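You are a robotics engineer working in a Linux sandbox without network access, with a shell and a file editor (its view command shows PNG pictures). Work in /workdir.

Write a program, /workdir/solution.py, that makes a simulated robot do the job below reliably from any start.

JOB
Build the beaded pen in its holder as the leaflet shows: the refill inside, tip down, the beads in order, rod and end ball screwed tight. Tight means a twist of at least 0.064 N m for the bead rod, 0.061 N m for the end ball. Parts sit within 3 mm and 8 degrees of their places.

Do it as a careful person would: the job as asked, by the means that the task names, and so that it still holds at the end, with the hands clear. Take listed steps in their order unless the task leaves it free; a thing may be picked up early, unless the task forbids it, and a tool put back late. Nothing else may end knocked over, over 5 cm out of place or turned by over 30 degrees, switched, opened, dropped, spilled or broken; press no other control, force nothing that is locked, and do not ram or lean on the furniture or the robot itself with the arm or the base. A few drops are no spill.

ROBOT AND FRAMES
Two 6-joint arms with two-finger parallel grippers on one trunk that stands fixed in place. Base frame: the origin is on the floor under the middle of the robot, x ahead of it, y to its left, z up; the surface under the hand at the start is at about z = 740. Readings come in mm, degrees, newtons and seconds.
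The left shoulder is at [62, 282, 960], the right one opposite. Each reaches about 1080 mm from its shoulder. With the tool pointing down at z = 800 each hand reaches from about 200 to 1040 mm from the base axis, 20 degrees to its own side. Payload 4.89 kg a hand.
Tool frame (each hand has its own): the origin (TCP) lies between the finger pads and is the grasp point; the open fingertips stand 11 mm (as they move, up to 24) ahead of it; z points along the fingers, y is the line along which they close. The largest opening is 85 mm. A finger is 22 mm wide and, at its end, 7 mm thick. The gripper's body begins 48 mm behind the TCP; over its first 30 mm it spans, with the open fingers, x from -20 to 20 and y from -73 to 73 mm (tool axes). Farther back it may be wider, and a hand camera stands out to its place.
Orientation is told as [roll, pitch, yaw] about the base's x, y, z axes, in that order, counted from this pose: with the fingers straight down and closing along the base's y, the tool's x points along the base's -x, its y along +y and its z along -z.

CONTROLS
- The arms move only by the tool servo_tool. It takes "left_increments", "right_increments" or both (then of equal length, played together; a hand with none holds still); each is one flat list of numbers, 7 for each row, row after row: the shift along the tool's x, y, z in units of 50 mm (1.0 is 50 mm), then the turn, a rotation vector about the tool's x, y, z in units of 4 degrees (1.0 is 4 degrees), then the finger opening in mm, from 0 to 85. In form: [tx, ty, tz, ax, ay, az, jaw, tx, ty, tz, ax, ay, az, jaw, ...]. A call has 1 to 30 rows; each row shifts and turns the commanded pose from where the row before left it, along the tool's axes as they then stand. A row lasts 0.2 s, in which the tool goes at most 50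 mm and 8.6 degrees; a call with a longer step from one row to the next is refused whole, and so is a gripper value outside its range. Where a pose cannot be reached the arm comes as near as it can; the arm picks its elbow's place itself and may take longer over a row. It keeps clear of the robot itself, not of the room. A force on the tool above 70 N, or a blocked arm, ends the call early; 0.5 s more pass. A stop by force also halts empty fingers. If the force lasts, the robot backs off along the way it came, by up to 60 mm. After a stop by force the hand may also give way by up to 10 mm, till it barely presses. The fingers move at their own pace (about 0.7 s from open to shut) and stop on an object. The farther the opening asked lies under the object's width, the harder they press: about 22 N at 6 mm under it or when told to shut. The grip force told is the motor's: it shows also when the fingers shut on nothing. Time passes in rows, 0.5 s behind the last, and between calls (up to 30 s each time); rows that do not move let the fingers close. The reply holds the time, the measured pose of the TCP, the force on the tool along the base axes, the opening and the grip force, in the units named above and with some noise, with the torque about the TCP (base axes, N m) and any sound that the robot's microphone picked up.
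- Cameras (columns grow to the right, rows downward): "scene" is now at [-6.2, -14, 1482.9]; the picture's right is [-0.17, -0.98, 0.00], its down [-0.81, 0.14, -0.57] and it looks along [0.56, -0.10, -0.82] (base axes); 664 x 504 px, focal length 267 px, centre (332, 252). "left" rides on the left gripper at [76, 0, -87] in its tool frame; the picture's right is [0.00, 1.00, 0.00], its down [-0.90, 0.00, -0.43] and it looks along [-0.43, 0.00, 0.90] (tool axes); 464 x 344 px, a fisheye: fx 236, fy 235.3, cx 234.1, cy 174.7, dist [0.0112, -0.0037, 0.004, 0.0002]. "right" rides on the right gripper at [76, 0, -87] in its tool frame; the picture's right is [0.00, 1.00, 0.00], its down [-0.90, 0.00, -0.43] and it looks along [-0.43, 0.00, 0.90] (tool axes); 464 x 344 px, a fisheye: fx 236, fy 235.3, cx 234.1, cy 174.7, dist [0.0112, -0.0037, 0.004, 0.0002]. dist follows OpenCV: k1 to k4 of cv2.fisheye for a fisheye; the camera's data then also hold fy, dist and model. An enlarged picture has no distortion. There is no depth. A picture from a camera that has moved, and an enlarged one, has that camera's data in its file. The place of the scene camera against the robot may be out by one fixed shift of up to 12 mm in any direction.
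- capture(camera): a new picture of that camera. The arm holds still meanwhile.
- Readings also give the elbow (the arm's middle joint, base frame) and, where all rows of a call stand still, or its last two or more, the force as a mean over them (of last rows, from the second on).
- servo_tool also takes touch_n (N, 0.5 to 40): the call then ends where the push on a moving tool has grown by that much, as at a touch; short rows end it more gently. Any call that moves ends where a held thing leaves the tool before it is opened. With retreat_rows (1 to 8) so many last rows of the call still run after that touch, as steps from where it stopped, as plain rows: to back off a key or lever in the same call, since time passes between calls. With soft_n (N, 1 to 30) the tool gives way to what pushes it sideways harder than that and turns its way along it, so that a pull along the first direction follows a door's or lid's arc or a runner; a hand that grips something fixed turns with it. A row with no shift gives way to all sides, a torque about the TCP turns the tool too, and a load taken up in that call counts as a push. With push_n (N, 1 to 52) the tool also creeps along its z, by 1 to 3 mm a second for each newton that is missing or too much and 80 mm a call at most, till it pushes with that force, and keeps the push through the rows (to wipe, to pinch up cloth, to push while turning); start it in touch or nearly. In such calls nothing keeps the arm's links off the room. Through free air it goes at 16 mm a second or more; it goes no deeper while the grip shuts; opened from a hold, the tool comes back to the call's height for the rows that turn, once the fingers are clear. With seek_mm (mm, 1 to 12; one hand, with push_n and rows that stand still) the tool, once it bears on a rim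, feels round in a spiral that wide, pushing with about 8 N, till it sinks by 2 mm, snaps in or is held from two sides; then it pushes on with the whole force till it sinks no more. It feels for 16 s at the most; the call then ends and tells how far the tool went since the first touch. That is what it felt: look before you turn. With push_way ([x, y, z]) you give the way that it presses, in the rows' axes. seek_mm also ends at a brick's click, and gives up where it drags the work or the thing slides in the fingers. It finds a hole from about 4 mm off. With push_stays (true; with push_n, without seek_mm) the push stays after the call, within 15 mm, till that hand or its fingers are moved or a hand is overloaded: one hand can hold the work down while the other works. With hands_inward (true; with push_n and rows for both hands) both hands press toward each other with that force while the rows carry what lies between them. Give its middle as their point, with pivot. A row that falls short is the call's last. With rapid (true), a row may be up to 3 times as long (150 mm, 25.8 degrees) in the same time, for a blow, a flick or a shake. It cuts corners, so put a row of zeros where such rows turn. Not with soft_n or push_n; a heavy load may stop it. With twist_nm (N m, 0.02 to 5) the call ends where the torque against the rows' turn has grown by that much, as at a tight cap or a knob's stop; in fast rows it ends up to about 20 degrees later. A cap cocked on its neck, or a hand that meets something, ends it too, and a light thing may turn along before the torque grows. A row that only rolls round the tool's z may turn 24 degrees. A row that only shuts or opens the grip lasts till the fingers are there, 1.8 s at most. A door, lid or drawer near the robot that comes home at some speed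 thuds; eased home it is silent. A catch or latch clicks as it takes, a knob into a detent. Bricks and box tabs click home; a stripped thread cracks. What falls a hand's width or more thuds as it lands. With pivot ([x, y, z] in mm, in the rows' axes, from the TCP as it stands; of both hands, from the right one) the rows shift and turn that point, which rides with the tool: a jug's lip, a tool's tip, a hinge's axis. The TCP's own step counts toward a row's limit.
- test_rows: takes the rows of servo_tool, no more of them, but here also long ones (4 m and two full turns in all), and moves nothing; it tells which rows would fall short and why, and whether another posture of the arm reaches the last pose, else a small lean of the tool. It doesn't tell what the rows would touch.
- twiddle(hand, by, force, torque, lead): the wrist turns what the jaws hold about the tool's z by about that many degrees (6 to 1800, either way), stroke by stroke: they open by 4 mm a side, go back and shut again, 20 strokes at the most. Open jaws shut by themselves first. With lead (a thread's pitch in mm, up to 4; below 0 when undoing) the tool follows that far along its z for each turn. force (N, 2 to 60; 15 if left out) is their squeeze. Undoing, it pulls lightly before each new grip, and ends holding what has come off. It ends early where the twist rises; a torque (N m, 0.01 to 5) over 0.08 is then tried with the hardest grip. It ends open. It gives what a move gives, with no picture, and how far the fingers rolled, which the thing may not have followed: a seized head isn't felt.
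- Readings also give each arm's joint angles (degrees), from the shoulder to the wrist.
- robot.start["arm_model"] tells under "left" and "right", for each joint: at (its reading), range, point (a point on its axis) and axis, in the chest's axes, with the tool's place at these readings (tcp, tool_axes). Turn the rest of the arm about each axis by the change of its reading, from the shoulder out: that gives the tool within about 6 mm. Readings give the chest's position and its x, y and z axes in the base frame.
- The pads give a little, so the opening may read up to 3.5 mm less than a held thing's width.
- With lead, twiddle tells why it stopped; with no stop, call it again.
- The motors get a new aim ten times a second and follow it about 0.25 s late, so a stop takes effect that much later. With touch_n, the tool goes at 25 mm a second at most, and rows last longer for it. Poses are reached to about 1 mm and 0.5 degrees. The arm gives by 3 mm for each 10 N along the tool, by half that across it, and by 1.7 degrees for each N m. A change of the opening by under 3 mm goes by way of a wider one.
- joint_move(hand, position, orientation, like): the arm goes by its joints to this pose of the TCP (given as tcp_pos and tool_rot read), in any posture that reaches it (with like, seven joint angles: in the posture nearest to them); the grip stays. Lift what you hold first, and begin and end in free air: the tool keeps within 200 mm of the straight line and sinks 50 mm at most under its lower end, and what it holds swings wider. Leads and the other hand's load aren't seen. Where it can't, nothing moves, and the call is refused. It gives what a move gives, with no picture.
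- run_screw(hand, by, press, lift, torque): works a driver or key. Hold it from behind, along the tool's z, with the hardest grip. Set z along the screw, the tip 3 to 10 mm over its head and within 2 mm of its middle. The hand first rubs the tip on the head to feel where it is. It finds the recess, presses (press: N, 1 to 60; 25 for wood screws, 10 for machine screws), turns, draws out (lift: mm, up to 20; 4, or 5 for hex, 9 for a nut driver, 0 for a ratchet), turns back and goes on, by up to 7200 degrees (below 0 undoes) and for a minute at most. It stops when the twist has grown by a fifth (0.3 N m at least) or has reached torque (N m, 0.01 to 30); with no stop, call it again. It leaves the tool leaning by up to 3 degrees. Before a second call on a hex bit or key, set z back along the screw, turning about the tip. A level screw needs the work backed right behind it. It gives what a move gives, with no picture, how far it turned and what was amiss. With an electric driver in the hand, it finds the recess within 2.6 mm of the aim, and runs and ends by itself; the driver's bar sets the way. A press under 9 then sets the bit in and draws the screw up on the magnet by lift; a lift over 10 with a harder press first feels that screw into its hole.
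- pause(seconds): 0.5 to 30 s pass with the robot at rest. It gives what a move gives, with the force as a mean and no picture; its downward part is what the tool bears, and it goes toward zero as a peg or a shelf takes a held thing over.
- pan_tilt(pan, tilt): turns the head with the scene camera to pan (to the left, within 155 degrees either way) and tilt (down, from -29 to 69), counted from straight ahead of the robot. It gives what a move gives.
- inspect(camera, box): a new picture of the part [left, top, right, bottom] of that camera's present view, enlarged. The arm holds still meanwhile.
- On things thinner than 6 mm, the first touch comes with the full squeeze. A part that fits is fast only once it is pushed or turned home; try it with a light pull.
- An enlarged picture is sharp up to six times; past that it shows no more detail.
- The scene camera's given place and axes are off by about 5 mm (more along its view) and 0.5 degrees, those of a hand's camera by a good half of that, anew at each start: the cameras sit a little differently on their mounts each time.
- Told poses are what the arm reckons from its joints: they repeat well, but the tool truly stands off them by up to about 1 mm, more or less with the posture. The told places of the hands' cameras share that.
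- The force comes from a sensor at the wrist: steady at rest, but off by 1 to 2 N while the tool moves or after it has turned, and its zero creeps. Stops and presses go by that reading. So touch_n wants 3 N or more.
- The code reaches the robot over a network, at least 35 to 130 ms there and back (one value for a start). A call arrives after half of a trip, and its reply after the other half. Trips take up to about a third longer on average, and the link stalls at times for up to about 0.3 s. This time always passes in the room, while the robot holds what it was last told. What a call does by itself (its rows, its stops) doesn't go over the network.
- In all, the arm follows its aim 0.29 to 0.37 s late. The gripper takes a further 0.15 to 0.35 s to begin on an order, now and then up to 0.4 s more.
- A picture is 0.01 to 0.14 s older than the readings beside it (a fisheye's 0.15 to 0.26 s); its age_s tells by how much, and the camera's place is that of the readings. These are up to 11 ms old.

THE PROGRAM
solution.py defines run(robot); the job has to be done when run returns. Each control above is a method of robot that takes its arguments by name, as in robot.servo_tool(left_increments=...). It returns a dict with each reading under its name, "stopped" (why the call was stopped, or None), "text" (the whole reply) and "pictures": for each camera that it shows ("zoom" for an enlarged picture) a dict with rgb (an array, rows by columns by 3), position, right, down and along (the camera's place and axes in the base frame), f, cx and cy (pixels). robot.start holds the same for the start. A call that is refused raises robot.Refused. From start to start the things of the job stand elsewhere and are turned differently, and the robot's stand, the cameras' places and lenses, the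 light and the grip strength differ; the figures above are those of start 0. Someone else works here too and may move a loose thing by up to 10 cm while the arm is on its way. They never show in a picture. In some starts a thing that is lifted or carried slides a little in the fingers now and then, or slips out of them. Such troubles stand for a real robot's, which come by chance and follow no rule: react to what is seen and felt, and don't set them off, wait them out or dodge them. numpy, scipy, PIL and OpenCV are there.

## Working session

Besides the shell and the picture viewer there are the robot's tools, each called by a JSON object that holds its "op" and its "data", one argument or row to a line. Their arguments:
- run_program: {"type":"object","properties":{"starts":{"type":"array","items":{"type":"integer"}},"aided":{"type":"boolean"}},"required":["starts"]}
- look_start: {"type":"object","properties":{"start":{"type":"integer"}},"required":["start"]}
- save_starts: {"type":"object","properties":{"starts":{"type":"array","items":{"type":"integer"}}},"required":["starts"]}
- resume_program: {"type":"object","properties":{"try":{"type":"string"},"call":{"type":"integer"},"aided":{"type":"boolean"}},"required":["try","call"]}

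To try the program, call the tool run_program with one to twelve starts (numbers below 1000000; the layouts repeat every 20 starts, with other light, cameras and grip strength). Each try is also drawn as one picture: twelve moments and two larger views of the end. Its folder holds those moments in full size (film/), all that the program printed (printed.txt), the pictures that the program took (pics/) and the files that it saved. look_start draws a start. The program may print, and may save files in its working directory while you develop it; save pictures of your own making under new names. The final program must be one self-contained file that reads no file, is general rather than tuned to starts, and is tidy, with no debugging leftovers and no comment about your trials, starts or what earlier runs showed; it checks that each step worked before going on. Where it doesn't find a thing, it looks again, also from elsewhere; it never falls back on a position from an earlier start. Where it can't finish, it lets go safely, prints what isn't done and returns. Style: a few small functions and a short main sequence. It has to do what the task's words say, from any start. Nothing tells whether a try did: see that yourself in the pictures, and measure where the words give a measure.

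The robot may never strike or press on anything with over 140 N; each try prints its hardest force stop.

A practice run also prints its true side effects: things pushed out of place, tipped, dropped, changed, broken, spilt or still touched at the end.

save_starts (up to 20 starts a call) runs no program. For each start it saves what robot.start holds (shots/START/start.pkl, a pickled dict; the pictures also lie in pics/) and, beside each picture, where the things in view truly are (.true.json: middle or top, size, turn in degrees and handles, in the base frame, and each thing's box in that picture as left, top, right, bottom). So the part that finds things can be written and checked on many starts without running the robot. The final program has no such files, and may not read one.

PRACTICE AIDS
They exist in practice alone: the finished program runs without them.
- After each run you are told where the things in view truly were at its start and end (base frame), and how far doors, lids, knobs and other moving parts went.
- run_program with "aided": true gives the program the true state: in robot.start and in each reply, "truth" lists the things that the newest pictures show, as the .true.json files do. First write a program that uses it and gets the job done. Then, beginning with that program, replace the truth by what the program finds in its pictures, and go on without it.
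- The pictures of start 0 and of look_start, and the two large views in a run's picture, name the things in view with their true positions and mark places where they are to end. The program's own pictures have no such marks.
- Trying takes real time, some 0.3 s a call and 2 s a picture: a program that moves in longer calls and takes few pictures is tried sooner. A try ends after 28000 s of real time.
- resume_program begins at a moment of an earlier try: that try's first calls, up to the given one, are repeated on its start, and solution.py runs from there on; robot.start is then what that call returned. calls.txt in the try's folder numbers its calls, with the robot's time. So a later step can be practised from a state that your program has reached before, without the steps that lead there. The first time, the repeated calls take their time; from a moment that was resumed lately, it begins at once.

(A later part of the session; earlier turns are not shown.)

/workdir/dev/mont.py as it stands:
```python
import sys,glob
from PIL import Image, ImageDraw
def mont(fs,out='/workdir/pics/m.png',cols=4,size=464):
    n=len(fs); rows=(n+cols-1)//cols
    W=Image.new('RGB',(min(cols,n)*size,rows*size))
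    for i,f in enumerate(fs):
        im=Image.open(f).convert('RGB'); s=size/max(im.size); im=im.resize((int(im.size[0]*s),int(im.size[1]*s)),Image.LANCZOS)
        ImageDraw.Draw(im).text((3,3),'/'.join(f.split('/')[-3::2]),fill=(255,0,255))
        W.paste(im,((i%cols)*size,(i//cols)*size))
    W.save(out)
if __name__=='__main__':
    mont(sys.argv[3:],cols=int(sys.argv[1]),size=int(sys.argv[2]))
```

{"op": "run_program", "data": {
  "starts": [30,37,35,27,29,22,26,33]
}}

```text
start 30: the program ran to its end; ended at 637 s after 327 calls; force stops 0; side effects: none; picture: runs/019_start30/film.png
truly, at the start (base frame, mm): pen barrel middle [389.0, 89.0, 785.0], turned -22.0 degrees; ink refill middle [432.0, 73.0, 785.0], turned -22.0 degrees; pink bead middle [737.0, 36.0, 748.0], turned 79.0 degrees; gold spacer middle [579.0, -28.0, 757.0], turned -45.0 degrees; dotted bead middle [722.0, -155.0, 748.0], turned 118.0 degrees; gold spacer middle [681.0, -59.0, 757.0], turned -45.0 degrees; yellow bead middle [503.0, 75.0, 748.0], turned -55.0 degrees; bead rod middle [474.0, 54.0, 790.0], turned -22.0 degrees; end ball middle [612.0, -62.0, 760.0], turned -45.0 degrees; beaded pen leaflet middle [736.0, 227.0, 873.0], turned -37.0 degrees; purple bead middle [645.0, -95.0, 761.0], turned -45.0 degrees; green bead middle [614.0, 7.0, 761.0], turned -45.0 degrees; bead board middle [647.0, -26.0, 749.0], turned -45.0 degrees; pen parts rack middle [431.0, 72.0, 758.0], turned -22.0 degrees; green tape middle [788.0, -266.0, 749.0], turned -155.0 degrees; eraser middle [841.0, -213.0, 748.0], turned -37.0 degrees
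truly, at the end (base frame, mm): pen barrel middle [565.0, 112.0, 787.0], turned -49.0 degrees; ink refill middle [565.0, 112.0, 800.0], turned -25.0 degrees; pink bead middle [564.0, 112.0, 853.0], turned 59.0 degrees; gold spacer middle [565.0, 112.0, 885.0], turned -53.0 degrees; dotted bead middle [565.0, 113.0, 874.0], turned 127.0 degrees; gold spacer middle [565.0, 112.0, 863.0], turned -55.0 degrees; yellow bead middle [565.0, 112.0, 895.0], turned -161.0 degrees; bead rod middle [565.0, 113.0, 864.0], turned 18.0 degrees; end ball middle [565.0, 113.0, 908.0], turned -51.0 degrees; pen parts rack middle [430.0, 72.0, 758.0], turned -22.0 degrees; beaded pen leaflet middle [736.0, 227.0, 873.0], turned -37.0 degrees; green bead middle [614.0, 7.0, 761.0], turned -45.0 degrees; bead board middle [647.0, -26.0, 749.0], turned -45.0 degrees; purple bead middle [645.0, -95.0, 761.0], turned -45.0 degrees
truly, parts that move: club box left front ear turns from 90 (shut) to 0 (open) degrees: -0 at the start, -0 to -0 on the way, -0 at the end; club box left side turns from 90 (shut) to 0 (open) degrees: 0 at the start, 0 to 0 on the way, 0 at the end
END built 9 troubles 0 calls 327 time 636.6 real 1028 cpu 33

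start 37: the program ran to its end; ended at 624 s after 344 calls; force stops 0; side effects: none; picture: runs/019_start37/film.png
truly, at the start (base frame, mm): pen barrel middle [334.0, 141.0, 785.0], turned -36.0 degrees; ink refill middle [372.0, 115.0, 785.0], turned -36.0 degrees; pink bead middle [855.0, -36.0, 748.0], turned 121.0 degrees; gold spacer middle [628.0, -8.0, 757.0], turned -75.0 degrees; dotted bead middle [560.0, 139.0, 756.0], turned 130.0 degrees; gold spacer middle [701.0, -86.0, 757.0], turned -75.0 degrees; yellow bead middle [499.0, 24.0, 747.0], turned 79.0 degrees; bead rod middle [409.0, 86.0, 790.0], turned -36.0 degrees; end ball middle [641.0, -53.0, 760.0], turned -75.0 degrees; beaded pen leaflet middle [703.0, 268.0, 873.0], turned -47.0 degrees; purple bead middle [653.0, -99.0, 761.0], turned -75.0 degrees; green bead middle [677.0, 5.0, 761.0], turned -75.0 degrees; bead board middle [689.0, -40.0, 749.0], turned -75.0 degrees; pen parts rack middle [371.0, 114.0, 758.0], turned -36.0 degrees; green tape middle [788.0, -266.0, 749.0], turned -155.0 degrees
truly, at the end (base frame, mm): pen barrel middle [565.0, 112.0, 787.0], turned -49.0 degrees; ink refill middle [565.0, 112.0, 800.0], turned -36.0 degrees; pink bead middle [565.0, 112.0, 853.0], turned 175.0 degrees; gold spacer middle [566.0, 112.0, 863.0], turned -84.0 degrees; dotted bead middle [565.0, 112.0, 874.0], turned -114.0 degrees; gold spacer middle [565.0, 112.0, 885.0], turned -76.0 degrees; yellow bead middle [565.0, 112.0, 895.0], turned 73.0 degrees; bead rod middle [565.0, 112.0, 864.0], turned 2.0 degrees; end ball middle [565.0, 112.0, 908.0], turned -87.0 degrees; beaded pen leaflet middle [703.0, 268.0, 873.0], turned -47.0 degrees;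 pen parts rack middle [371.0, 114.0, 758.0], turned -36.0 degrees; green bead middle [677.0, 5.0, 761.0], turned -75.0 degrees; bead board middle [689.0, -40.0, 749.0], turned -75.0 degrees; purple bead middle [653.0, -99.0, 761.0], turned -75.0 degrees
truly, parts that move: club box left back ear turns from 90 (shut) to 0 (open) degrees: 0 at the start, 0 to 0 on the way, 0 at the end; club box left lid wing turns from 90 (shut) to 0 (open) degrees: 0 at the start, 0 to 0 on the way, 0 at the end; club box left side turns from 90 (shut) to 0 (open) degrees: 0 at the start, 0 to 0 on the way, 0 at the end
END built 9 troubles 0 calls 344 time 624.0 real 1106 cpu 38

start 35: the program ran to its end; ended at 854 s after 454 calls; force stops 0; side effects: none; picture: runs/019_start35/film.png
truly, at the start (base frame, mm): pen barrel middle [421.0, 217.0, 785.0], turned -32.0 degrees; ink refill middle [461.0, 194.0, 785.0], turned -32.0 degrees; pink bead middle [674.0, -12.0, 747.0], turned -105.0 degrees; gold spacer middle [620.0, -131.0, 757.0], turned -31.0 degrees; dotted bead middle [496.0, -117.0, 748.0], turned -97.0 degrees; gold spacer middle [726.0, -136.0, 757.0], turned -31.0 degrees; yellow bead middle [810.0, -39.0, 748.0], turned -49.0 degrees; bead rod middle [499.0, 168.0, 790.0], turned -32.0 degrees; end ball middle [660.0, -155.0, 760.0], turned -31.0 degrees; beaded pen leaflet middle [687.0, 225.0, 873.0], turned -49.0 degrees; purple bead middle [701.0, -179.0, 761.0], turned -31.0 degrees; pen parts rack middle [459.0, 193.0, 758.0], turned -32.0 degrees; green bead middle [645.0, -88.0, 761.0], turned -31.0 degrees; bead board middle [686.0, -112.0, 749.0], turned -31.0 degrees; green tape middle [788.0, -337.0, 749.0], turned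 -155.0 degrees; eraser middle [841.0, -284.0, 748.0], turned -37.0 degrees
truly, at the end (base frame, mm): pen barrel middle [649.0, -30.0, 754.0], turned 20.0 degrees; ink refill middle [461.0, 194.0, 785.0], turned -32.0 degrees; pink bead middle [762.0, -24.0, 747.0], turned -101.0 degrees; gold spacer middle [620.0, -131.0, 757.0], turned -31.0 degrees; dotted bead middle [496.0, -117.0, 748.0], turned -97.0 degrees; bead rod middle [499.0, 168.0, 790.0], turned -32.0 degrees; end ball middle [660.0, -155.0, 760.0], turned -31.0 degrees; pen parts rack middle [459.0, 193.0, 758.0], turned -32.0 degrees; beaded pen leaflet middle [687.0, 225.0, 873.0], turned -49.0 degrees
truly, parts that move: club box left front ear turns from 90 (shut) to 0 (open) degrees: -0 at the start, -0 to -0 on the way, -0 at the end
Not done: barrel, refill, bead rod, pink bead, first spacer, dotted bead, second spacer, yellow bead, end ball - the barrel could not be put in its place
END built 0 troubles 13 calls 454 time 853.6 real 1448 cpu 281

start 27: the program ran to its end; ended at 52 s after 38 calls; force stops 0; side effects: none; picture: runs/019_start27/film.png
truly, at the start (base frame, mm): pen barrel middle [638.0, 203.0, 785.0], turned -68.0 degrees; ink refill middle [656.0, 161.0, 785.0], turned -68.0 degrees; pink bead middle [784.0, -89.0, 755.0], turned -100.0 degrees; dotted bead middle [779.0, 47.0, 748.0], turned 171.0 degrees; yellow bead middle [795.0, -245.0, 747.0], turned 162.0 degrees; bead rod middle [673.0, 117.0, 790.0], turned -68.0 degrees; purple bead middle [760.0, -226.0, 761.0], turned -62.0 degrees; pen parts rack middle [655.0, 161.0, 758.0], turned -68.0 degrees; green bead middle [761.0, -120.0, 761.0], turned -62.0 degrees; bead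 board middle [783.0, -161.0, 749.0], turned -62.0 degrees; beaded pen leaflet middle [872.0, 262.0, 873.0], turned -33.0 degrees; green tape middle [929.0, -337.0, 749.0], turned -155.0 degrees
truly, at the end (base frame, mm): pen barrel middle [638.0, 203.0, 785.0], turned -68.0 degrees; ink refill middle [656.0, 161.0, 785.0], turned -68.0 degrees; pink bead middle [784.0, -89.0, 755.0], turned -100.0 degrees; gold spacer middle [717.0, -143.0, 757.0], turned -62.0 degrees; dotted bead middle [779.0, 47.0, 748.0], turned 171.0 degrees; gold spacer middle [805.0, -203.0, 757.0], turned -62.0 degrees; yellow bead middle [795.0, -245.0, 747.0], turned 162.0 degrees; bead rod middle [673.0, 117.0, 790.0], turned -68.0 degrees; end ball middle [738.0, -185.0, 760.0], turned -62.0 degrees; green bead middle [761.0, -120.0, 761.0], turned -62.0 degrees; pen parts rack middle [655.0, 161.0, 758.0], turned -68.0 degrees; beaded pen leaflet middle [872.0, 262.0, 873.0], turned -33.0 degrees; bead board middle [783.0, -161.0, 749.0], turned -62.0 degrees; purple bead middle [760.0, -226.0, 761.0], turned -62.0 degrees; notepad middle [1035.0, -231.0, 748.0], turned -49.0 degrees; eraser middle [982.0, -284.0, 748.0], turned -37.0 degrees
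Not done: barrel, refill, bead rod, pink bead, first spacer, dotted bead, second spacer, yellow bead, end ball - the holder was not found
END built 0 troubles 3 calls 38 time 52.1 real 81 cpu 5

start 29: the program ran to its end; ended at 244 s after 537 calls; force stops 0; side effects: none; picture: runs/019_start29/film.png
truly, at the start (base frame, mm): pen barrel middle [416.0, 180.0, 785.0], turned -69.0 degrees; ink refill middle [434.0, 138.0, 785.0], turned -69.0 degrees; pink bead middle [519.0, 315.0, 747.0], turned -122.0 degrees; gold spacer middle [622.0, 73.0, 757.0], turned -54.0 degrees; dotted bead middle [494.0, 44.0, 748.0], turned 22.0 degrees; gold spacer middle [718.0, 27.0, 757.0], turned -54.0 degrees; yellow bead middle [596.0, 97.0, 747.0], turned 172.0 degrees; bead rod middle [449.0, 94.0, 790.0], turned -69.0 degrees; end ball middle [650.0, 35.0, 760.0], turned -54.0 degrees; beaded pen leaflet middle [747.0, 352.0, 873.0], turned -48.0 degrees; purple bead middle [678.0, -3.0, 761.0], turned -54.0 degrees; green tape middle [788.0, -195.0, 749.0], turned -155.0 degrees; pen parts rack middle [432.0, 138.0, 758.0], turned -69.0 degrees; bead board middle [690.0, 65.0, 749.0], turned -54.0 degrees; green bead middle [662.0, 102.0, 761.0], turned -54.0 degrees; eraser middle [841.0, -142.0, 748.0], turned -37.0 degrees
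truly, at the end (base frame, mm): pen barrel middle [461.0, 225.0, 747.0], turned -141.0 degrees; ink refill middle [431.0, 138.0, 785.0], turned -69.0 degrees; pink bead middle [519.0, 315.0, 747.0], turned -122.0 degrees; gold spacer middle [622.0, 73.0, 757.0], turned -54.0 degrees; dotted bead middle [494.0, 44.0, 748.0], turned 22.0 degrees; gold spacer middle [718.0, 27.0, 757.0], turned -54.0 degrees; yellow bead middle [596.0, 97.0, 747.0], turned 172.0 degrees; bead rod middle [449.0, 94.0, 790.0], turned -69.0 degrees; end ball middle [650.0, 35.0, 760.0], turned -54.0 degrees; pen parts rack middle [432.0, 138.0, 758.0], turned -69.0 degrees
truly, parts that move: club box left front ear turns from 90 (shut) to 0 (open) degrees: -0 at the start, -0 to -0 on the way, -0 at the end
Not done: barrel, refill, bead rod, pink bead, first spacer, dotted bead, second spacer, yellow bead, end ball - the barrel could not be put in its place
END built 0 troubles 23 calls 537 time 243.9 real 851 cpu 69

start 22: the program ran to its end; ended at 597 s after 313 calls; force stops 0; side effects: none; picture: runs/019_start22/film.png
truly, at the start (base frame, mm): pen barrel middle [488.0, 197.0, 785.0], turned -67.0 degrees; ink refill middle [507.0, 156.0, 785.0], turned -67.0 degrees; pink bead middle [545.0, 284.0, 747.0], turned -141.0 degrees; gold spacer middle [687.0, -50.0, 757.0], turned -10.0 degrees; dotted bead middle [563.0, 68.0, 748.0], turned 114.0 degrees; gold spacer middle [788.0, -17.0, 757.0], turned -10.0 degrees; yellow bead middle [813.0, -66.0, 747.0], turned -176.0 degrees; bead rod middle [524.0, 113.0, 790.0], turned -67.0 degrees; end ball middle [733.0, -58.0, 760.0], turned -10.0 degrees; beaded pen leaflet middle [731.0, 332.0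, 873.0], turned -51.0 degrees; green bead middle [696.0, -1.0, 761.0], turned -10.0 degrees; purple bead middle [780.0, -67.0, 761.0], turned -10.0 degrees; bead board middle [742.0, -9.0, 749.0], turned -10.0 degrees; pen parts rack middle [506.0, 156.0, 758.0], turned -67.0 degrees; green tape middle [823.0, -231.0, 749.0], turned -155.0 degrees
truly, at the end (base frame, mm): pen barrel middle [600.0, 148.0, 787.0], turned -48.0 degrees; ink refill middle [600.0, 147.0, 800.0], turned -72.0 degrees; pink bead middle [600.0, 147.0, 853.0], turned -144.0 degrees; gold spacer middle [601.0, 147.0, 885.0], turned -11.0 degrees; dotted bead middle [601.0, 147.0, 874.0], turned 109.0 degrees; gold spacer middle [601.0, 147.0, 863.0], turned -10.0 degrees; yellow bead middle [601.0, 147.0, 895.0], turned -132.0 degrees; bead rod middle [601.0, 147.0, 864.0], turned -33.0 degrees; end ball middle [601.0, 147.0, 908.0], turned -25.0 degrees; pen parts rack middle [506.0, 156.0, 758.0], turned -67.0 degrees; beaded pen leaflet middle [731.0, 332.0, 873.0], turned -51.0 degrees; green bead middle [696.0, -1.0, 761.0], turned -10.0 degrees; bead board middle [742.0, -9.0, 749.0], turned -10.0 degrees
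truly, parts that move: club box left back ear turns from 90 (shut) to 0 (open) degrees: 0 at the start, 0 to 0 on the way, 0 at the end; club box left side turns from 90 (shut) to 0 (open) degrees: 0 at the start, 0 to 0 on the way, 0 at the end; club box left front ear turns from 90 (shut) to 0 (open) degrees: -0 at the start, -0 to -0 on the way, -0 at the end
END built 9 troubles 0 calls 313 time 596.8 real 1069 cpu 31

start 26: the program ran to its end; ended at 1002 s after 1453 calls; force stops 0; side effects: none; picture: runs/019_start26/film.png
truly, at the start (base frame, mm): pen barrel middle [377.0, 268.0, 785.0], turned -96.0 degrees; ink refill middle [373.0, 223.0, 785.0], turned -96.0 degrees; pink bead middle [534.0, -229.0, 747.0], turned 68.0 degrees; gold spacer middle [301.0, 92.0, 757.0], turned -88.0 degrees; dotted bead middle [521.0, 134.0, 748.0], turned -156.0 degrees; gold spacer middle [355.0, 0.0, 757.0], turned -88.0 degrees; yellow bead middle [462.0, -220.0, 747.0], turned 31.0 degrees; bead rod middle [367.0, 177.0, 790.0], turned -96.0 degrees; end ball middle [303.0, 45.0, 760.0], turned -88.0 degrees; notepad middle [519.0, -345.0, 748.0], turned -94.0 degrees; eraser middle [444.0, -345.0, 748.0], turned -82.0 degrees; club box left lid wing middle [598.0, -447.0, 741.0], turned to 0.0 degrees (shut 90.0, open 0.0); club box left back ear middle [521.0, -436.0, 741.0], turned to 0.0 degrees (shut 90.0, open 0.0); blue ribbon spool middle [809.0, -235.0, 754.0], turned 90.0 degrees; pen parts rack middle [372.0, 224.0, 758.0], turned -96.0 degrees; beaded pen leaflet middle [725.0, 84.0, 873.0], turned -95.0 degrees
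truly, at the end (base frame, mm): pen barrel middle [479.0, 80.0, 816.0], turned -112.0 degrees; ink refill middle [373.0, 223.0, 785.0], turned -96.0 degrees; pink bead middle [534.0, -229.0, 747.0], turned 68.0 degrees; gold spacer middle [301.0, 92.0, 757.0], turned -88.0 degrees; dotted bead middle [521.0, 134.0, 748.0], turned -156.0 degrees; gold spacer middle [355.0, 0.0, 757.0], turned -88.0 degrees; yellow bead middle [462.0, -220.0, 747.0], turned 31.0 degrees; bead rod middle [367.0, 177.0, 790.0], turned -96.0 degrees; end ball middle [303.0, 45.0, 760.0], turned -88.0 degrees; pen parts rack middle [372.0, 224.0, 758.0], turned -96.0 degrees; green bead middle [351.0, 94.0, 761.0], turned -88.0 degrees
truly, parts that move: club box left lid wing turns from 90 (shut) to 0 (open) degrees: 0 at the start, 0 to 0 on the way, 0 at the end; club box left back ear turns from 90 (shut) to 0 (open) degrees: 0 at the start, 0 to 0 on the way, 0 at the end; club box left side turns from 90 (shut) to 0 (open) degrees: 0 at the start, 0 to 0 on the way, 0 at the end
Not done: barrel, refill, bead rod, pink bead, first spacer, dotted bead, second spacer, yellow bead, end ball - the barrel could not be put in its place
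END built 0 troubles 13 calls 1453 time 1001.5 real 2120 cpu 352

start 33: the program ran to its end; ended at 880 s after 519 calls; force stops 0; side effects: none; picture: runs/019_start33/film.png
truly, at the start (base frame, mm): pen barrel middle [444.0, -39.0, 785.0], turned -61.0 degrees; ink refill middle [467.0, -79.0, 785.0], turned -61.0 degrees; pink bead middle [348.0, -449.0, 747.0], turned 90.0 degrees; gold spacer middle [398.0, -433.0, 757.0], turned -81.0 degrees; dotted bead middle [560.0, -355.0, 748.0], turned 141.0 degrees; gold spacer middle [463.0, -517.0, 757.0], turned -81.0 degrees; yellow bead middle [343.0, -370.0, 747.0], turned -16.0 degrees; bead rod middle [489.0, -120.0, 790.0], turned -61.0 degrees; end ball middle [406.0, -479.0, 760.0], turned -81.0 degrees; purple bead middle [413.0, -525.0, 761.0], turned -81.0 degrees; green bead middle [447.0, -425.0, 761.0], turned -81.0 degrees; bead board middle [455.0, -471.0, 749.0], turned -81.0 degrees; pen parts rack middle [466.0, -79.0, 758.0], turned -61.0 degrees; eraser middle [444.0, -695.0, 748.0], turned -82.0 degrees; notepad middle [519.0, -695.0, 748.0], turned -94.0 degrees; green tape middle [369.0, -695.0, 749.0], turned 160.0 degrees
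truly, at the end (base frame, mm): pen barrel middle [470.0, 23.0, 747.0], turned -115.0 degrees; ink refill middle [464.0, -78.0, 785.0], turned -60.0 degrees; pink bead middle [348.0, -449.0, 747.0], turned 90.0 degrees; gold spacer middle [398.0, -433.0, 757.0], turned -81.0 degrees; dotted bead middle [560.0, -355.0, 748.0], turned 141.0 degrees; gold spacer middle [463.0, -517.0, 757.0], turned -81.0 degrees; yellow bead middle [343.0, -370.0, 747.0], turned -16.0 degrees; bead rod middle [488.0, -119.0, 790.0], turned -60.0 degrees; end ball middle [406.0, -479.0, 760.0], turned -81.0 degrees; pen parts rack middle [465.0, -78.0, 758.0], turned -60.0 degrees
truly, parts that move: club box left side turns from 90 (shut) to 0 (open) degrees: 0 at the start, 0 to 0 on the way, 0 at the end
Not done: barrel, refill, bead rod, pink bead, first spacer, dotted bead, second spacer, yellow bead, end ball - the barrel could not be put in its place
END built 0 troubles 13 calls 519 time 879.6 real 1439 cpu 255
```

```bash
cd /workdir
for s in 35 29 26 33; do echo "=== $s"; sed -n '/add barrel/,$p' runs/019_start$s/log.txt | cut -c1-200 | grep -v "fit.*examine m=0.[0-4]" | head -22; done; echo; cut -c1-200 runs/019_start27/log.txt
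```

```text
=== 35
[28] add barrel
[28] find barrel
    fit19 examine m=0.69 at [421.31 216.18 797.03] tilt 0.3 d [-2.48  3.32  0.52] [-0.2 -0.2 22.6]
    tint barrel True [-0.45  0.15] [-0.47  0.13]
[34] pick barrel
    fit20 pick m=0.75 at [421.47 215.86 806.03] tilt 0.3 d [ 0.21 -0.35  0.  ] [-0. -0.  0.]
    tool [421.38 215.42 867.9 ] yaw 53 tilt 0 w 12.8 held [ 0.27  0.   17.37] [-0.    0.01 -1.  ] foot [-92.41 205.93  51.02]
[40] insert barrel
    ! 43 stopped in row 9 (right hand): the held thing left the tool; the commanded pose is now the measured one ['heard: thud'] [566.08  41.12 888.1 ] F [0.1, 0.5, 0.1] w 0.0
    REACH stopped in row 9 (right hand): the held thing left the tool; the commanded pose is now the measured one goal [565.55  41.04 887.58] yaw 46 tool [566.08  41.12 888.1 ] yaw 46 [31.0, 32.4, 0.0
  TROUBLE in insert barrel [43]: stopped in row 9 (right hand): the held thing left the tool; the commanded pose is now the measured one
[43] put_back barrel
[45] on_pen barrel
    fit21 on_pen m=0.12 at [567.79  35.94 815.  ] tilt 0.4 d [ 2.46 -5.05  6.49] [ 0.3 -0.1  0. ]
    RISE barrel None lean 0.0 
[52] find barrel
[52] survey barrel
    survey 22 wood [ 0.14 -0.35  5.21]
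    fit29 examine m=0.63 at [641.67 -17.72 744.32] tilt 93.1 d [-6.69  2.31 -1.69] [-1.8 -5.9  7.3]
    fit30 examine m=0.86 at [645.23 -20.33 750.67] tilt 100.9 d [-3.13 -0.29  4.66] [ -6.8 -11.   -8.6]
    tint barrel False [-0.94  0.31] [-0.94  0.33]
  TROUBLE in find barrel [85]: it is not to be seen
=== 29
[28] add barrel
[28] find barrel
    fit19 examine m=0.79 at [414.52 180.01 796.62] tilt 0.4 d [-5.81 -0.84  0.74] [  0.1  -0.4 -10.7]
    tint barrel True [-0.39  0.11] [-0.68  0.15]
[35] pick barrel
    fit20 pick m=0.86 at [414.39 179.93 805.62] tilt 0.4 d [-0.07 -0.06  0.  ] [0. 0. 0.]
    tool [414.66 179.09 867.7 ] yaw 19 tilt 0 w 13.2 held [ 0.52  0.   17.58] [ 0.01  0.   -1.  ] foot [-145.42   31.82   51.24]
[41] insert barrel
    fit21 measure_held m=0.81 at [563.38 183.58 869.57] tilt 1.0 d [ 0.03 -0.06  0.19] [-0.4  0.8 -0.8]
    ! 47 TOUCH [] [564.   183.87 854.04] F [0.3, -0.4, -1.0] w 13.2
    fit22 measure_held m=0.78 at [563.74 183.84 869.45] tilt 1.5 d [-0.29 -0.01  0.19] [-0.1  1.5 -1.3]
    ! 51 TOUCH [] [563.05 183.27 852.4 ] F [0.4, 0.0, -0.9] w 13.2
    fit23 measure_held m=0.79 at [563.44 183.65 870.02] tilt 1.5 d [ 0.06  0.04 -0.25] [ 0.1  1.1 -0.7]
    ! 55 TOUCH [] [562.53 183.17 830.33] F [0.3, 1.0, -1.4] w 13.2
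    fit24 measure_held m=0.77 at [563.1  183.15 869.54] tilt 0.2 d [0.03 0.02 0.23] [-0.2  0.2 -0. ]
    ! 59 TOUCH [] [563.6  183.48 854.28] F [-0.1, 0.4, -0.8] w 12.8
    fit25 measure_held m=0.81 at [563.25 183.34 869.48] tilt 2.1 d [-0.21  0.19 -0.14] [ 0.1  2.  -0.1]
    ! 63 TOUCH [] [561.91 182.53 841.86] F [0.4, -0.9, -1.0] w 12.8
    fit26 measure_held m=0.80 at [562.58 184.45 869.52] tilt 1.2 d [ 0.24 -0.18 -0.16] [ 0.5  1.  -0.4]
    ! 67 TOUCH [] [562.93 181.64 855.13] F [-1.6, 0.5, 0.0] w 12.8
    fit27 measure_held m=0.81 at [563.42 182.8  869.26] tilt 1.0 d [-0.07  0.08 -0.03] [-0.6  0.6  0.3]
    ! 71 TOUCH [] [560.56 180.06 854.41] F [0.2, 0.6, -0.1] w 13.2
=== 26
[28] add barrel
[28] find barrel
    cannot row 12, 13 (row 12: the arm would meet the other arm; short by 37.0 mm and 0.0 degrees; no clear post
    cannot row 12, 13 (row 12: the arm would meet the other arm; short by 27.0 mm and 0.0 degrees; no clear post
    cannot row 11, 12 (row 11: the arm would meet the other arm; short by 7.0 mm and 0.0 degrees; no clear postu
    cannot row 2, 3, 4, 5, 6, 7, 8, 9, 10, 11, 12, 13 (row 2: the arm would meet the other arm; short by 11.0 mm
    cannot row 3, 4, 5, 6, 7, 8, 9, 10, 11, 12, 13 (row 3: the arm would meet the other arm; short by 6.0 mm and
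    cannot row 2, 3, 4, 5, 6, 7, 8, 9, 10, 11 (row 2: the arm would meet the other arm; short by 12.0 mm and 7.0
    cannot row 2, 3, 4, 5, 6, 7, 8, 9, 10, 11, 12, 13, 14, 15 (row 2: the arm would meet the other arm; short by
    fit19 examine m=0.87 at [376.44 267.72 796.21] tilt 0.1 d [-2.07  3.36  0.19] [-0.1  0.1 23.9]
    tint barrel True [-0.48  0.23] [-0.65  0.3 ]
[42] pick barrel
    fit20 pick m=0.84 at [376.27 267.64 805.21] tilt 0.1 d [-0.17 -0.1   0.  ] [-0. -0. -0.]
    tool [376.27 267.37 866.97] yaw -6 tilt 0 w 12.9 held [ 0.01  0.   17.56] [ 0.  0. -1.] foot [-74.36 200.55  50.39]
[48] insert barrel
    fit21 measure_held m=0.74 at [479.08  78.87 868.81] tilt 0.6 d [-0.08  0.15  0.24] [-0.2  0.6  0.4]
    ! 54 TOUCH [] [478.26  79.06 853.3 ] F [-0.9, 0.6, 0.6] w 12.9
    fit22 measure_held m=0.72 at [478.31  80.17 869.73] tilt 0.4 d [-0.16  0.05  0.08] [ 0.1 -0.   0.3]
    ! 58 TOUCH [] [477.48  79.22 853.8 ] F [-0.7, 1.0, -0.2] w 12.9
    fit23 measure_held m=0.78 at [478.76  80.27 869.8 ] tilt 0.3 d [-0.01 -0.04 -0.04] [0.1 0.  1.2]
    ! 62 TOUCH [] [477.46  79.52 853.23] F [0.4, 0.4, 0.4] w 12.9
    fit24 measure_held m=0.77 at [478.09  79.46 869.36] tilt 0.2 d [ 0.01 -0.12 -0.16] [ 0.1 -0.1  0.7]
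=== 33
[28] add barrel
[28] find barrel
    fit19 examine m=0.86 at [444.82 -39.   795.93] tilt 0.5 d [-0.57  3.64  0.33] [-0.1 -0.5 -2. ]
    tint barrel True [-0.47  0.14] [-0.74  0.14]
[34] pick barrel
    fit20 pick m=0.86 at [444.33 -38.88 804.93] tilt 0.5 d [-0.42  0.09  0.  ] [ 0. -0. -0.]
    tool [443.95 -39.34 866.27] yaw 28 tilt 0 w 13.3 held [ 0.05  0.   16.64] [ 0.01  0.01 -1.  ] foot [-67.85 222.42  51.03]
[40] insert barrel
    fit21 measure_held m=0.84 at [ 479.22 -269.19  869.74] tilt 0.8 d [ 0.6   0.28 -0.31] [-0.3  0.8  0.1]
    ! 46 TOUCH [] [ 479.26 -269.82  852.37] F [0.1, 0.5, -0.1] w 13.3
    fit22 measure_held m=0.86 at [ 479.21 -269.03  869.8 ] tilt 0.2 d [ 0.1   0.07 -0.23] [-0.   0.1 -0. ]
    ! 50 TOUCH [] [ 479.67 -269.81  852.9 ] F [-1.2, 0.3, 1.3] w 13.3
    fit23 measure_held m=0.88 at [ 479.08 -269.8   869.16] tilt 0.6 d [ 0.08 -0.07 -0.19] [0.1 0.3 0.5]
    ! 54 TOUCH [] [ 479.05 -270.04  852.07] F [0.4, -0.6, 0.5] w 13.3
    fit24 measure_held m=0.86 at [ 478.83 -269.15  869.57] tilt 0.3 d [ 0.01  0.04 -0.08] [ 0.  -0.   0.2]
    ! 58 TOUCH [] [ 481.68 -269.26  854.8 ] F [0.0, -0.2, -0.4] w 12.9
    fit25 measure_held m=0.86 at [ 478.73 -269.67  868.78] tilt 1.9 d [-0.12 -0.06  0.16] [0.  1.9 0.6]
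    ! 62 TOUCH [] [ 478.63 -269.49  852.68] F [0.3, 0.1, -0.4] w 12.9
    fit26 measure_held m=0.84 at [ 478.71 -269.09  869.49] tilt 0.3 d [-0.18 -0.05 -0.06] [0.2 0.1 0.1]
    ! 66 TOUCH [] [ 479.41 -270.25  853.72] F [-1.3, 0.6, -0.1] w 12.9
    fit27 measure_held m=0.84 at [ 479.16 -270.05  869.72] tilt 0.3 d [ 0.18  0.05 -0.08] [-0.1  0.5  0. ]
    ! 70 TOUCH [] [ 477.8  -270.54  851.98] F [0.6, 0.5, 0.5] w 12.9

    survey 1 wood [ 0.13 -0.35  5.2 ]
[6] calibrate 
    fit2 calibrate m=0.90 at [707.81  41.12 793.7 ] tilt 0.0 d [13.73 -5.87 -0.  ] [ 0.   0.  10.8]
    fit3 calibrate m=0.72 at [707.94  40.94 793.7 ] tilt 0.0 d [ 0.13 -0.18  0.  ] [0.  0.  3.4]
    fit4 calibrate m=0.93 at [708.66  42.11 789.14] tilt 0.0 d [ 0.73  1.17 -4.56] [ 0.   0.  -0.5]
    fit5 calibrate m=0.44 at [705.73  39.62 793.7 ] tilt 0.0 d [-2.07 -1.5   0.  ] [0.  0.  1.5]
    fit6 calibrate m=0.97 at [708.24  40.32 788.62] tilt 0.0 d [ 2.51  0.7  -5.08] [0.  0.  1.8]
    REACH the arm fell short goal [769.59  49.8  877.41] yaw 8 tool [759.15  48.54 876.33] yaw 8 [23.4, 76.2, 0.0, 2.7, 63.0, 85.4, 14.7]
  TROUBLE in calibrate  [13]: the arm fell short
    survey 7 wood [ 0.13 -0.35  5.21]
[18] calibrate 
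    fit8 calibrate m=0.93 at [707.88  40.96 793.7 ] tilt 0.0 d [13.75 -6.03  0.  ] [ 0.   0.  11.2]
    fit9 calibrate m=0.77 at [707.95  41.26 793.7 ] tilt 0.0 d [0.07 0.3  0.  ] [0.  0.  2.8]
    fit10 calibrate m=0.92 at [708.68  42.5  789.18] tilt 0.0 d [ 0.72  1.23 -4.52] [0. 0. 0.]
    fit11 calibrate m=0.51 at [705.7  39.7 793.7] tilt 0.0 d [-2.18 -1.26  0.  ] [0.  0.  5.6]
    fit12 calibrate m=0.96 at [708.13  40.33 788.76] tilt 0.0 d [ 2.43  0.62 -4.94] [ 0.   0.  -1.1]
    REACH the arm fell short goal [769.67  49.65 877.41] yaw 8 tool [759.72  47.35 877.23] yaw 8 [23.3, 74.7, 0.0, 5.9, 64.9, 85.6, 14.4]
  TROUBLE in calibrate  [25]: the arm fell short
    survey 13 wood [ 0.13 -0.35  5.21]
[30] calibrate 
    fit14 calibrate m=0.92 at [708.06  41.12 793.7 ] tilt 0.0 d [13.87 -5.89 -0.  ] [ 0.   0.  11.6]
    fit15 calibrate m=0.73 at [707.93  41.08 793.7 ] tilt 0.0 d [-0.13 -0.04 -0.  ] [0.  0.  2.4]
    fit16 calibrate m=0.90 at [708.65  42.35 789.1 ] tilt 0.0 d [ 0.72  1.27 -4.6 ] [0.  0.  0.4]
    fit17 calibrate m=0.46 at [705.73  40.5  793.7 ] tilt 0.0 d [-2.33 -0.63 -0.  ] [0.  0.  2.4]
    fit18 calibrate m=0.96 at [707.78  40.47 788.41] tilt 0.0 d [ 2.05 -0.02 -5.29] [0.  0.  0.6]
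    REACH the arm fell short goal [769.84  49.81 877.41] yaw 8 tool [758.5   47.93 877.17] yaw 8 [23.4, 76.0, 0.0, 3.2, 63.2, 85.4, 14.7]
  TROUBLE in calibrate  [37]: the arm fell short
Not done: barrel, refill, bead rod, pink bead, first spacer, dotted bead, second spacer, yellow bead, end ball - the holder was not found
END built 0 troubles 3 calls 38 time 52.1 real 81 cpu 5
```

```bash
cd /workdir && for s in 30 37 22 35 29 26 33; do echo "=== $s"; grep -E "calibrate m" runs/019_start$s/log.txt | awk '{printf "%s/%s ", $3, $NF}' | tr -d 'm=]'; echo; grep "holder \[" runs/019_start$s/log.txt;  sed -n '/insert barrel/,/on_pen barrel/p' runs/019_start$s/log.txt | grep TOUCH | head -8| sed 's/.*TOUCH \[\] //; s/ F.*//' | tr '\n' ' '; echo; done; for s in 29 33; do sed -n '/TROUBLE in insert/,$p' runs/019_start$s/log.txt | grep -v "examine m=0.[0-4]" | head -14 | cut -c1-190; done
```

```text
=== 30
0.91/12. 0.91/1.7 0.94/0.2 0.86/3.5 0.92/-0.3 0.84/2.6 0.83/0.1 0.86/3.2 0.86/0. 0.93/2.6 0.98/-0.2 0.88/2.2 0.96/0.3 0.80/2.7 0.90/-0.3 0.95/-8. 
    holder [564.64 111.9  739.5 ] 14.5 fix [ 2.39  0.49 -0.44] [ 0.08 -0.01 -0.38] facing 53.00000000000001
[564.62 111.33 824.83] 
=== 37
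0.94/10.9 0.88/4.2 0.99/0.3 0.62/3.2 0.96/0.4 0.93/2.7 0.90/0.1 0.72/2.2 0.94/0.2 0.53/3.5 0.99/0.4 0.72/3.1 1.00/-0.1 0.58/4.1 0.96/-0.8 0.94/1.9 
    holder [566.63 112.23 739.5 ] 14.3 fix [ 0.99  0.95 -3.18] [-0.16  0.07 -0.14] facing 43.0
[567.45 112.3  853.6 ] [566.4  112.34 825.48] 
=== 22
0.92/11.7 0.92/4.3 0.96/-0.2 0.71/3.7 0.93/-0.2 0.91/3.2 0.91/0.2 0.80/3.1 0.83/-0.9 0.94/3.5 0.98/-0. 0.86/3. 0.96/0.5 0.70/1.6 0.97/0.8 0.99/7. 
    holder [600.97 148.   739.26] 15.2 fix [-1.09 -2.39 -2.23] [-0.37 -0.21  0.15] facing 38.0
[600.34 147.72 824.73] 
=== 35
0.92/12.6 0.93/3.9 0.96/0.1 0.81/2.7 0.96/0.8 0.89/2.7 0.90/0. 0.79/1.9 0.90/-0.3 0.96/2.4 1.00/0.2 0.89/2.7 0.99/0. 0.82/3.7 0.97/0.2 1.00/4.4 
    holder [565.33  40.99 739.51] 15.4 fix [ 0.27  0.57 -0.81] [-0.23  0.06  0.15] facing 41.0
[581.01  29.   840.11] [581.55  28.89 840.3 ] [580.53  29.96 840.48] [582.03  28.36 838.58] [581.68  29.88 839.54] [581.39  29.11 835.13] [580.06  30.29 844.15] [584.35  27.52 840.35] 
=== 29
0.92/11.9 0.86/2.5 0.99/0.3 0.61/1.8 0.93/1.7 0.93/2.1 0.89/-0.3 0.59/2.2 0.86/-0. 0.64/1.4 0.99/0.6 0.67/2.1 0.99/-0. 0.59/2.5 0.98/-0.5 0.99/2. 
    holder [563.38 183.35 738.88] 14.0 fix [ 0.73 -0.08 -2.35] [-0.19  0.12 -0.22] facing 43.0
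[564.   183.87 854.04] [563.05 183.27 852.4 ] [562.53 183.17 830.33] [563.6  183.48 854.28] [561.91 182.53 841.86] [562.93 181.64 855.13] [560.56 180.06 854.41] [563.97 184.26 853.71] 
=== 26
0.72/3.5 0.52/6. 0.52/1.8 0.46/5.2 0.54/-0.5 0.69/12.5 0.74/3.8 0.42/3.6 0.53/-0.5 0.51/3.1 0.63/-0.3 0.42/4.2 0.62/-0.2 0.39/7.7 0.56/2.8 0.93/5. 
    holder [478.44  79.41 739.03] 8.2 fix [-1.76 -0.54  4.04] [-0.08  0.18 -0.13] facing -5.000000000000004
[478.26  79.06 853.3 ] [477.48  79.22 853.8 ] [477.46  79.52 853.23] [478.23  78.99 853.63] [477.49  79.26 853.4 ] [477.6   79.31 853.44] [477.22  80.02 854.  ] [479.08  79.36 854.9 ] 
=== 33
0.79/-3.6 0.61/-11.1 0.66/-0.6 0.56/-10.7 0.64/-2.4 0.64/-7.4 0.67/-1.3 0.56/-4. 0.56/-0.3 0.64/-2.2 0.64/-0.1 0.60/-4.7 0.61/0. 0.49/-3. 0.51/-0.2 0.98/-9.2 
    holder [ 479.09 -269.47  738.6 ] -8.4 fix [ 2.45 -3.48 -2.65] [ 0.15 -0.24  0.23] facing 9.000000000000002
[ 479.26 -269.82  852.37] [ 479.67 -269.81  852.9 ] [ 479.05 -270.04  852.07] [ 481.68 -269.26  854.8 ] [ 478.63 -269.49  852.68] [ 479.41 -270.25  853.72] [ 477.8  -270.54  851.98] [ 481.03 -268.88  859.12] 
  TROUBLE in insert barrel [76]: it does not go on
[76] put_back barrel
    ! 80 TOUCH [] [414.57 180.46 852.01] F [0.7, 0.7, 0.0] w 12.8
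[82] on_pen barrel
    fit29 on_pen m=0.09 at [559.08 179.67 807.5 ] tilt 0.4 d [-4.3  -3.68 -0.38] [ 0.3 -0.3  0. ]
    RISE barrel None lean 0.0 
[89] find barrel
[89] survey barrel
    cannot row 14 (row 14: joint 3 at its end (1 is at the shoulder); short by 30.0 mm and 7.0 degrees; no clear
    survey 30 wood [ 0.18 -0.45  5.1 ]
    fit33 examine m=0.73 at [467.84 231.46 745.2 ] tilt 93.5 d [ 3.82  0.55 -0.18] [-2.3  2.7 18.2]
    fit34 examine m=0.74 at [467.95 231.85 745.57] tilt 93.0 d [3.93 0.94 0.19] [-2.3  2.  -1.5]
    fit35 examine m=0.72 at [468.29 231.89 745.29] tilt 91.5 d [ 4.27  0.98 -0.09] [ -1.6   0.5 -20.6]
    fit43 examine m=0.60 at [462.74 227.78 745.9 ] tilt 90.7 d [-1.28 -3.14  0.52] [ 0.3 -0.7  1. ]
  TROUBLE in insert barrel [75]: it does not go on
[75] put_back barrel
    ! 79 TOUCH [] [444.33 -38.68 837.82] F [0.9, 0.3, 0.4] w 12.9
[81] on_pen barrel
    fit29 on_pen m=0.05 at [ 480.24 -274.41  805.8 ] tilt 0.2 d [ 1.15 -4.94 -1.8 ] [-0.1  0.2  0. ]
    RISE barrel None lean 0.0 
[88] find barrel
[88] survey barrel
    survey 30 wood [ 0.13 -0.31  5.29]
    fit31 examine m=0.70 at [449.12 -36.89 795.44] tilt 6.5 d [ 3.91  2.25 -0.15] [ -4.3   4.8 -17.5]
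    tint barrel True [-0.73  0.26] [-0.54  0.15]
[101] pick barrel
    fit32 pick m=0.80 at [450.17 -36.3  804.39] tilt 6.5 d [0.19 0.04 0.  ] [ 0. -0.  0.]
    tool [449.74 -36.79 866.23] yaw 13 tilt 0 w 12.9 held [-0.55  0.   17.24] [-0.1   0.04 -0.99] foot [-67.54 221.71  50.77]
```

```bash
cd /workdir && sed -n '/TROUBLE in find/,$p' runs/019_start35/log.txt | grep -v "examine m=0.[0-6]" | grep -vE "survey|find barrel" | head -44 | cut -c1-175; grep -c cannot runs/019_start*/log.txt; grep cannot runs/019_start29/log.txt | sed 's/.*(row [0-9]*: //' | cut -c1-30 | sort | uniq -c; grep TROUBLE runs/019_start29/log.txt | head -8
```

```text
[85] put_back barrel
    fit77 examine m=0.86 at [650.33 -31.43 752.84] tilt 79.1 d [ 0.28 -7.99  6.83] [ -8.5 -10.3  11.4]
    tint barrel False [-0.81  0.38] [-1.01  0.4 ]
[119] put_back barrel
    fit108 examine m=0.85 at [645.49 -19.87 750.24] tilt 100.7 d [-5.29  5.7   4.23] [ -5.8 -12.7  -8.4]
    tint barrel False [-0.95  0.32] [-0.98  0.33]
[152] put_back barrel
    fit146 examine m=0.76 at [646.1  -19.52 749.34] tilt 101.0 d [-6.13  6.97  3.33] [-8.7 -9.7 11.3]
    fit147 examine m=0.76 at [646.09 -19.49 749.34] tilt 101.0 d [-6.14  6.99  3.33] [ -6.9 -11.1  -8.6]
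    tint barrel True [-0.96  0.33] [-0.55  0.36]
[171] pick barrel
    fit159 pick m=0.72 at [642.3  -11.35 747.63] tilt 101.0 d [-0.68 -0.1   0.  ] [-0.  0.  0.]
    tool [639.24  -2.95 812.35] yaw -69 tilt 33 w 14.8 held [ 3.56  0.   21.44] [ 0.93  0.   -0.38] foot [  65.74 -129.28   64.33]
[178] insert barrel
    fit160 measure_held m=0.91 at [566.29  39.93 870.24] tilt 1.1 d [-0.04 -0.01 -1.42] [ 0.2 -1.  -0. ]
    ! 184 TOUCH [] [581.01  29.   840.11] F [0.5, -0.2, -1.2] w 14.8
    fit161 measure_held m=0.88 at [565.33  40.89 870.24] tilt 0.2 d [ 0.23  0.07 -0.4 ] [-0.1 -0.2  0.1]
    ! 188 TOUCH [] [581.55  28.89 840.3 ] F [-0.2, 0.0, -0.9] w 14.8
    fit162 measure_held m=0.86 at [564.43  40.49 870.61] tilt 0.3 d [ 0.25 -0.05 -0.16] [-0.3 -0.2  0. ]
    ! 192 TOUCH [] [580.53  29.96 840.48] F [-0.1, 0.1, -1.0] w 14.8
    fit163 measure_held m=0.88 at [565.16  40.88 870.35] tilt 1.1 d [ 0.1  -0.07 -0.13] [-0.5 -1.2  0.4]
    ! 196 TOUCH [] [582.03  28.36 838.58] F [0.2, 0.5, -0.8] w 14.8
    fit164 measure_held m=0.85 at [565.06  41.6  870.24] tilt 0.2 d [-0.1   0.11  0.05] [-0.5 -0.1  0.1]
    ! 200 TOUCH [] [581.68  29.88 839.54] F [0.0, -0.2, -0.7] w 14.8
    fit165 measure_held m=0.85 at [565.89  41.69 870.03] tilt 0.4 d [-0.19 -0.08  0.1 ] [-0.4 -0.6  0.5]
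    ! 204 TOUCH [] [581.39  29.11 835.13] F [0.0, 1.0, -1.7] w 14.8
    fit166 measure_held m=0.84 at [564.51  40.97 871.05] tilt 0.7 d [ 0.02  0.13 -0.03] [-0.9 -0.6 -0. ]
    ! 208 TOUCH [] [580.06  30.29 844.15] F [0.4, -0.6, -0.4] w 13.2
    fit167 measure_held m=0.51 at [563.45  42.7  870.36] tilt 2.1 d [ 0.8  -0.34  1.3 ] [-0.5 -2.3  0.9]
    fit168 measure_held m=0.52 at [562.62  43.26 869.11] tilt 2.6 d [-0.09 -0.35  2.63] [-0.7 -2.9  0.9]
    ! 212 TOUCH [] [584.35  27.52 840.35] F [-1.5, 0.9, -0.2] w 13.2
  TROUBLE in insert barrel [213]: it does not go on
[213] put_back barrel
    ! 217 TOUCH [] [638.85  -2.58 770.15] F [0.5, 0.2, 1.0] w 12.8
[219] on_pen barrel
    fit169 on_pen m=0.12 at [568.43  36.13 814.68] tilt 0.5 d [ 3.1  -4.86  6.17] [0.5 0.2 0. ]
    RISE barrel None lean 0.0 
[261] put_back barrel
[294] put_back barrel
    tint barrel False [-0.14 -0.01] [-1.03  0.38]
[329] put_back barrel
    tint barrel True [-0.35  0.06] [-0.81  0.32]
[348] pick barrel
    fit307 pick m=0.26 at [640.97 -12.41 743.89] tilt 92.6 d [ 1.67 -1.73  0.  ] [ 0.  0. -0.]
runs/019_start22/log.txt:0
runs/019_start26/log.txt:966
runs/019_start27/log.txt:0
runs/019_start29/log.txt:420
runs/019_start30/log.txt:0
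runs/019_start33/log.txt:9
runs/019_start35/log.txt:0
runs/019_start37/log.txt:4
      1     cannot row 4, 5, 6, 7, 8, 
      1   TROUBLE in find barrel [509]
      1   TROUBLE in find barrel [512]
      1   TROUBLE in find barrel [515]
      1   TROUBLE in find barrel [518]
      1   TROUBLE in find barrel [521]
      1   TROUBLE in find barrel [524]
      1   TROUBLE in find barrel [527]
      1   TROUBLE in find barrel [530]
      1   TROUBLE in find barrel [533]
      1   TROUBLE in find barrel [536]
      1   TROUBLE in survey barrel [50
      3   TROUBLE in survey barrel [51
      3   TROUBLE in survey barrel [52
      3   TROUBLE in survey barrel [53
      1 join
      1 joint 3 at its end (1
      2 joint 3 at its end (1 i
      1 joint 3 at its end (1 is
      2 joint 3 at its end (1 is 
      2 joint 3 at its end (1 is a
      2 joint 3 at its end (1 is at
      1 joint 3 at its end (1 is at 
      1 joint 3 at its end (1 is at t
     82 joint 3 at its end (1 is at th
      3 the 
      1 the a
      1 the arm w
      3 the arm woul
      5 the arm would
      1 the arm would me
      6 the arm would mee
      2 the arm would meet t
      5 the arm would meet th
      6 the arm would meet the ot
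      2 the arm would meet the oth
      1 the arm would meet the other
      6 the arm would meet the other 
    262 the arm would meet the other a
  TROUBLE in insert barrel [76]: it does not go on
  TROUBLE in find barrel [506]: it is not to be seen
  TROUBLE in survey barrel [509]: the hand cannot get there
  TROUBLE in find barrel [509]: the hand cannot get there
  TROUBLE in survey barrel [512]: the hand cannot get there
  TROUBLE in find barrel [512]: the hand cannot get there
  TROUBLE in survey barrel [515]: the hand cannot get there
  TROUBLE in find barrel [515]: the hand cannot get there
```

```bash
cd /workdir && ls runs/019_start35/*held* | head -3; python dev/mont.py 4 400 runs/019_start35/fit030[ab]* $(ls runs/019_start35/*held* | head -2) shots/6/pics/000_scene.png shots/6/pics/000_left.png runs/019_start26/fit004a* runs/019_start29/fit034a*
```

```text
runs/019_start35/fit160a_measure_held.jpg
runs/019_start35/fit161a_measure_held.jpg
runs/019_start35/fit162a_measure_held.jpg
```

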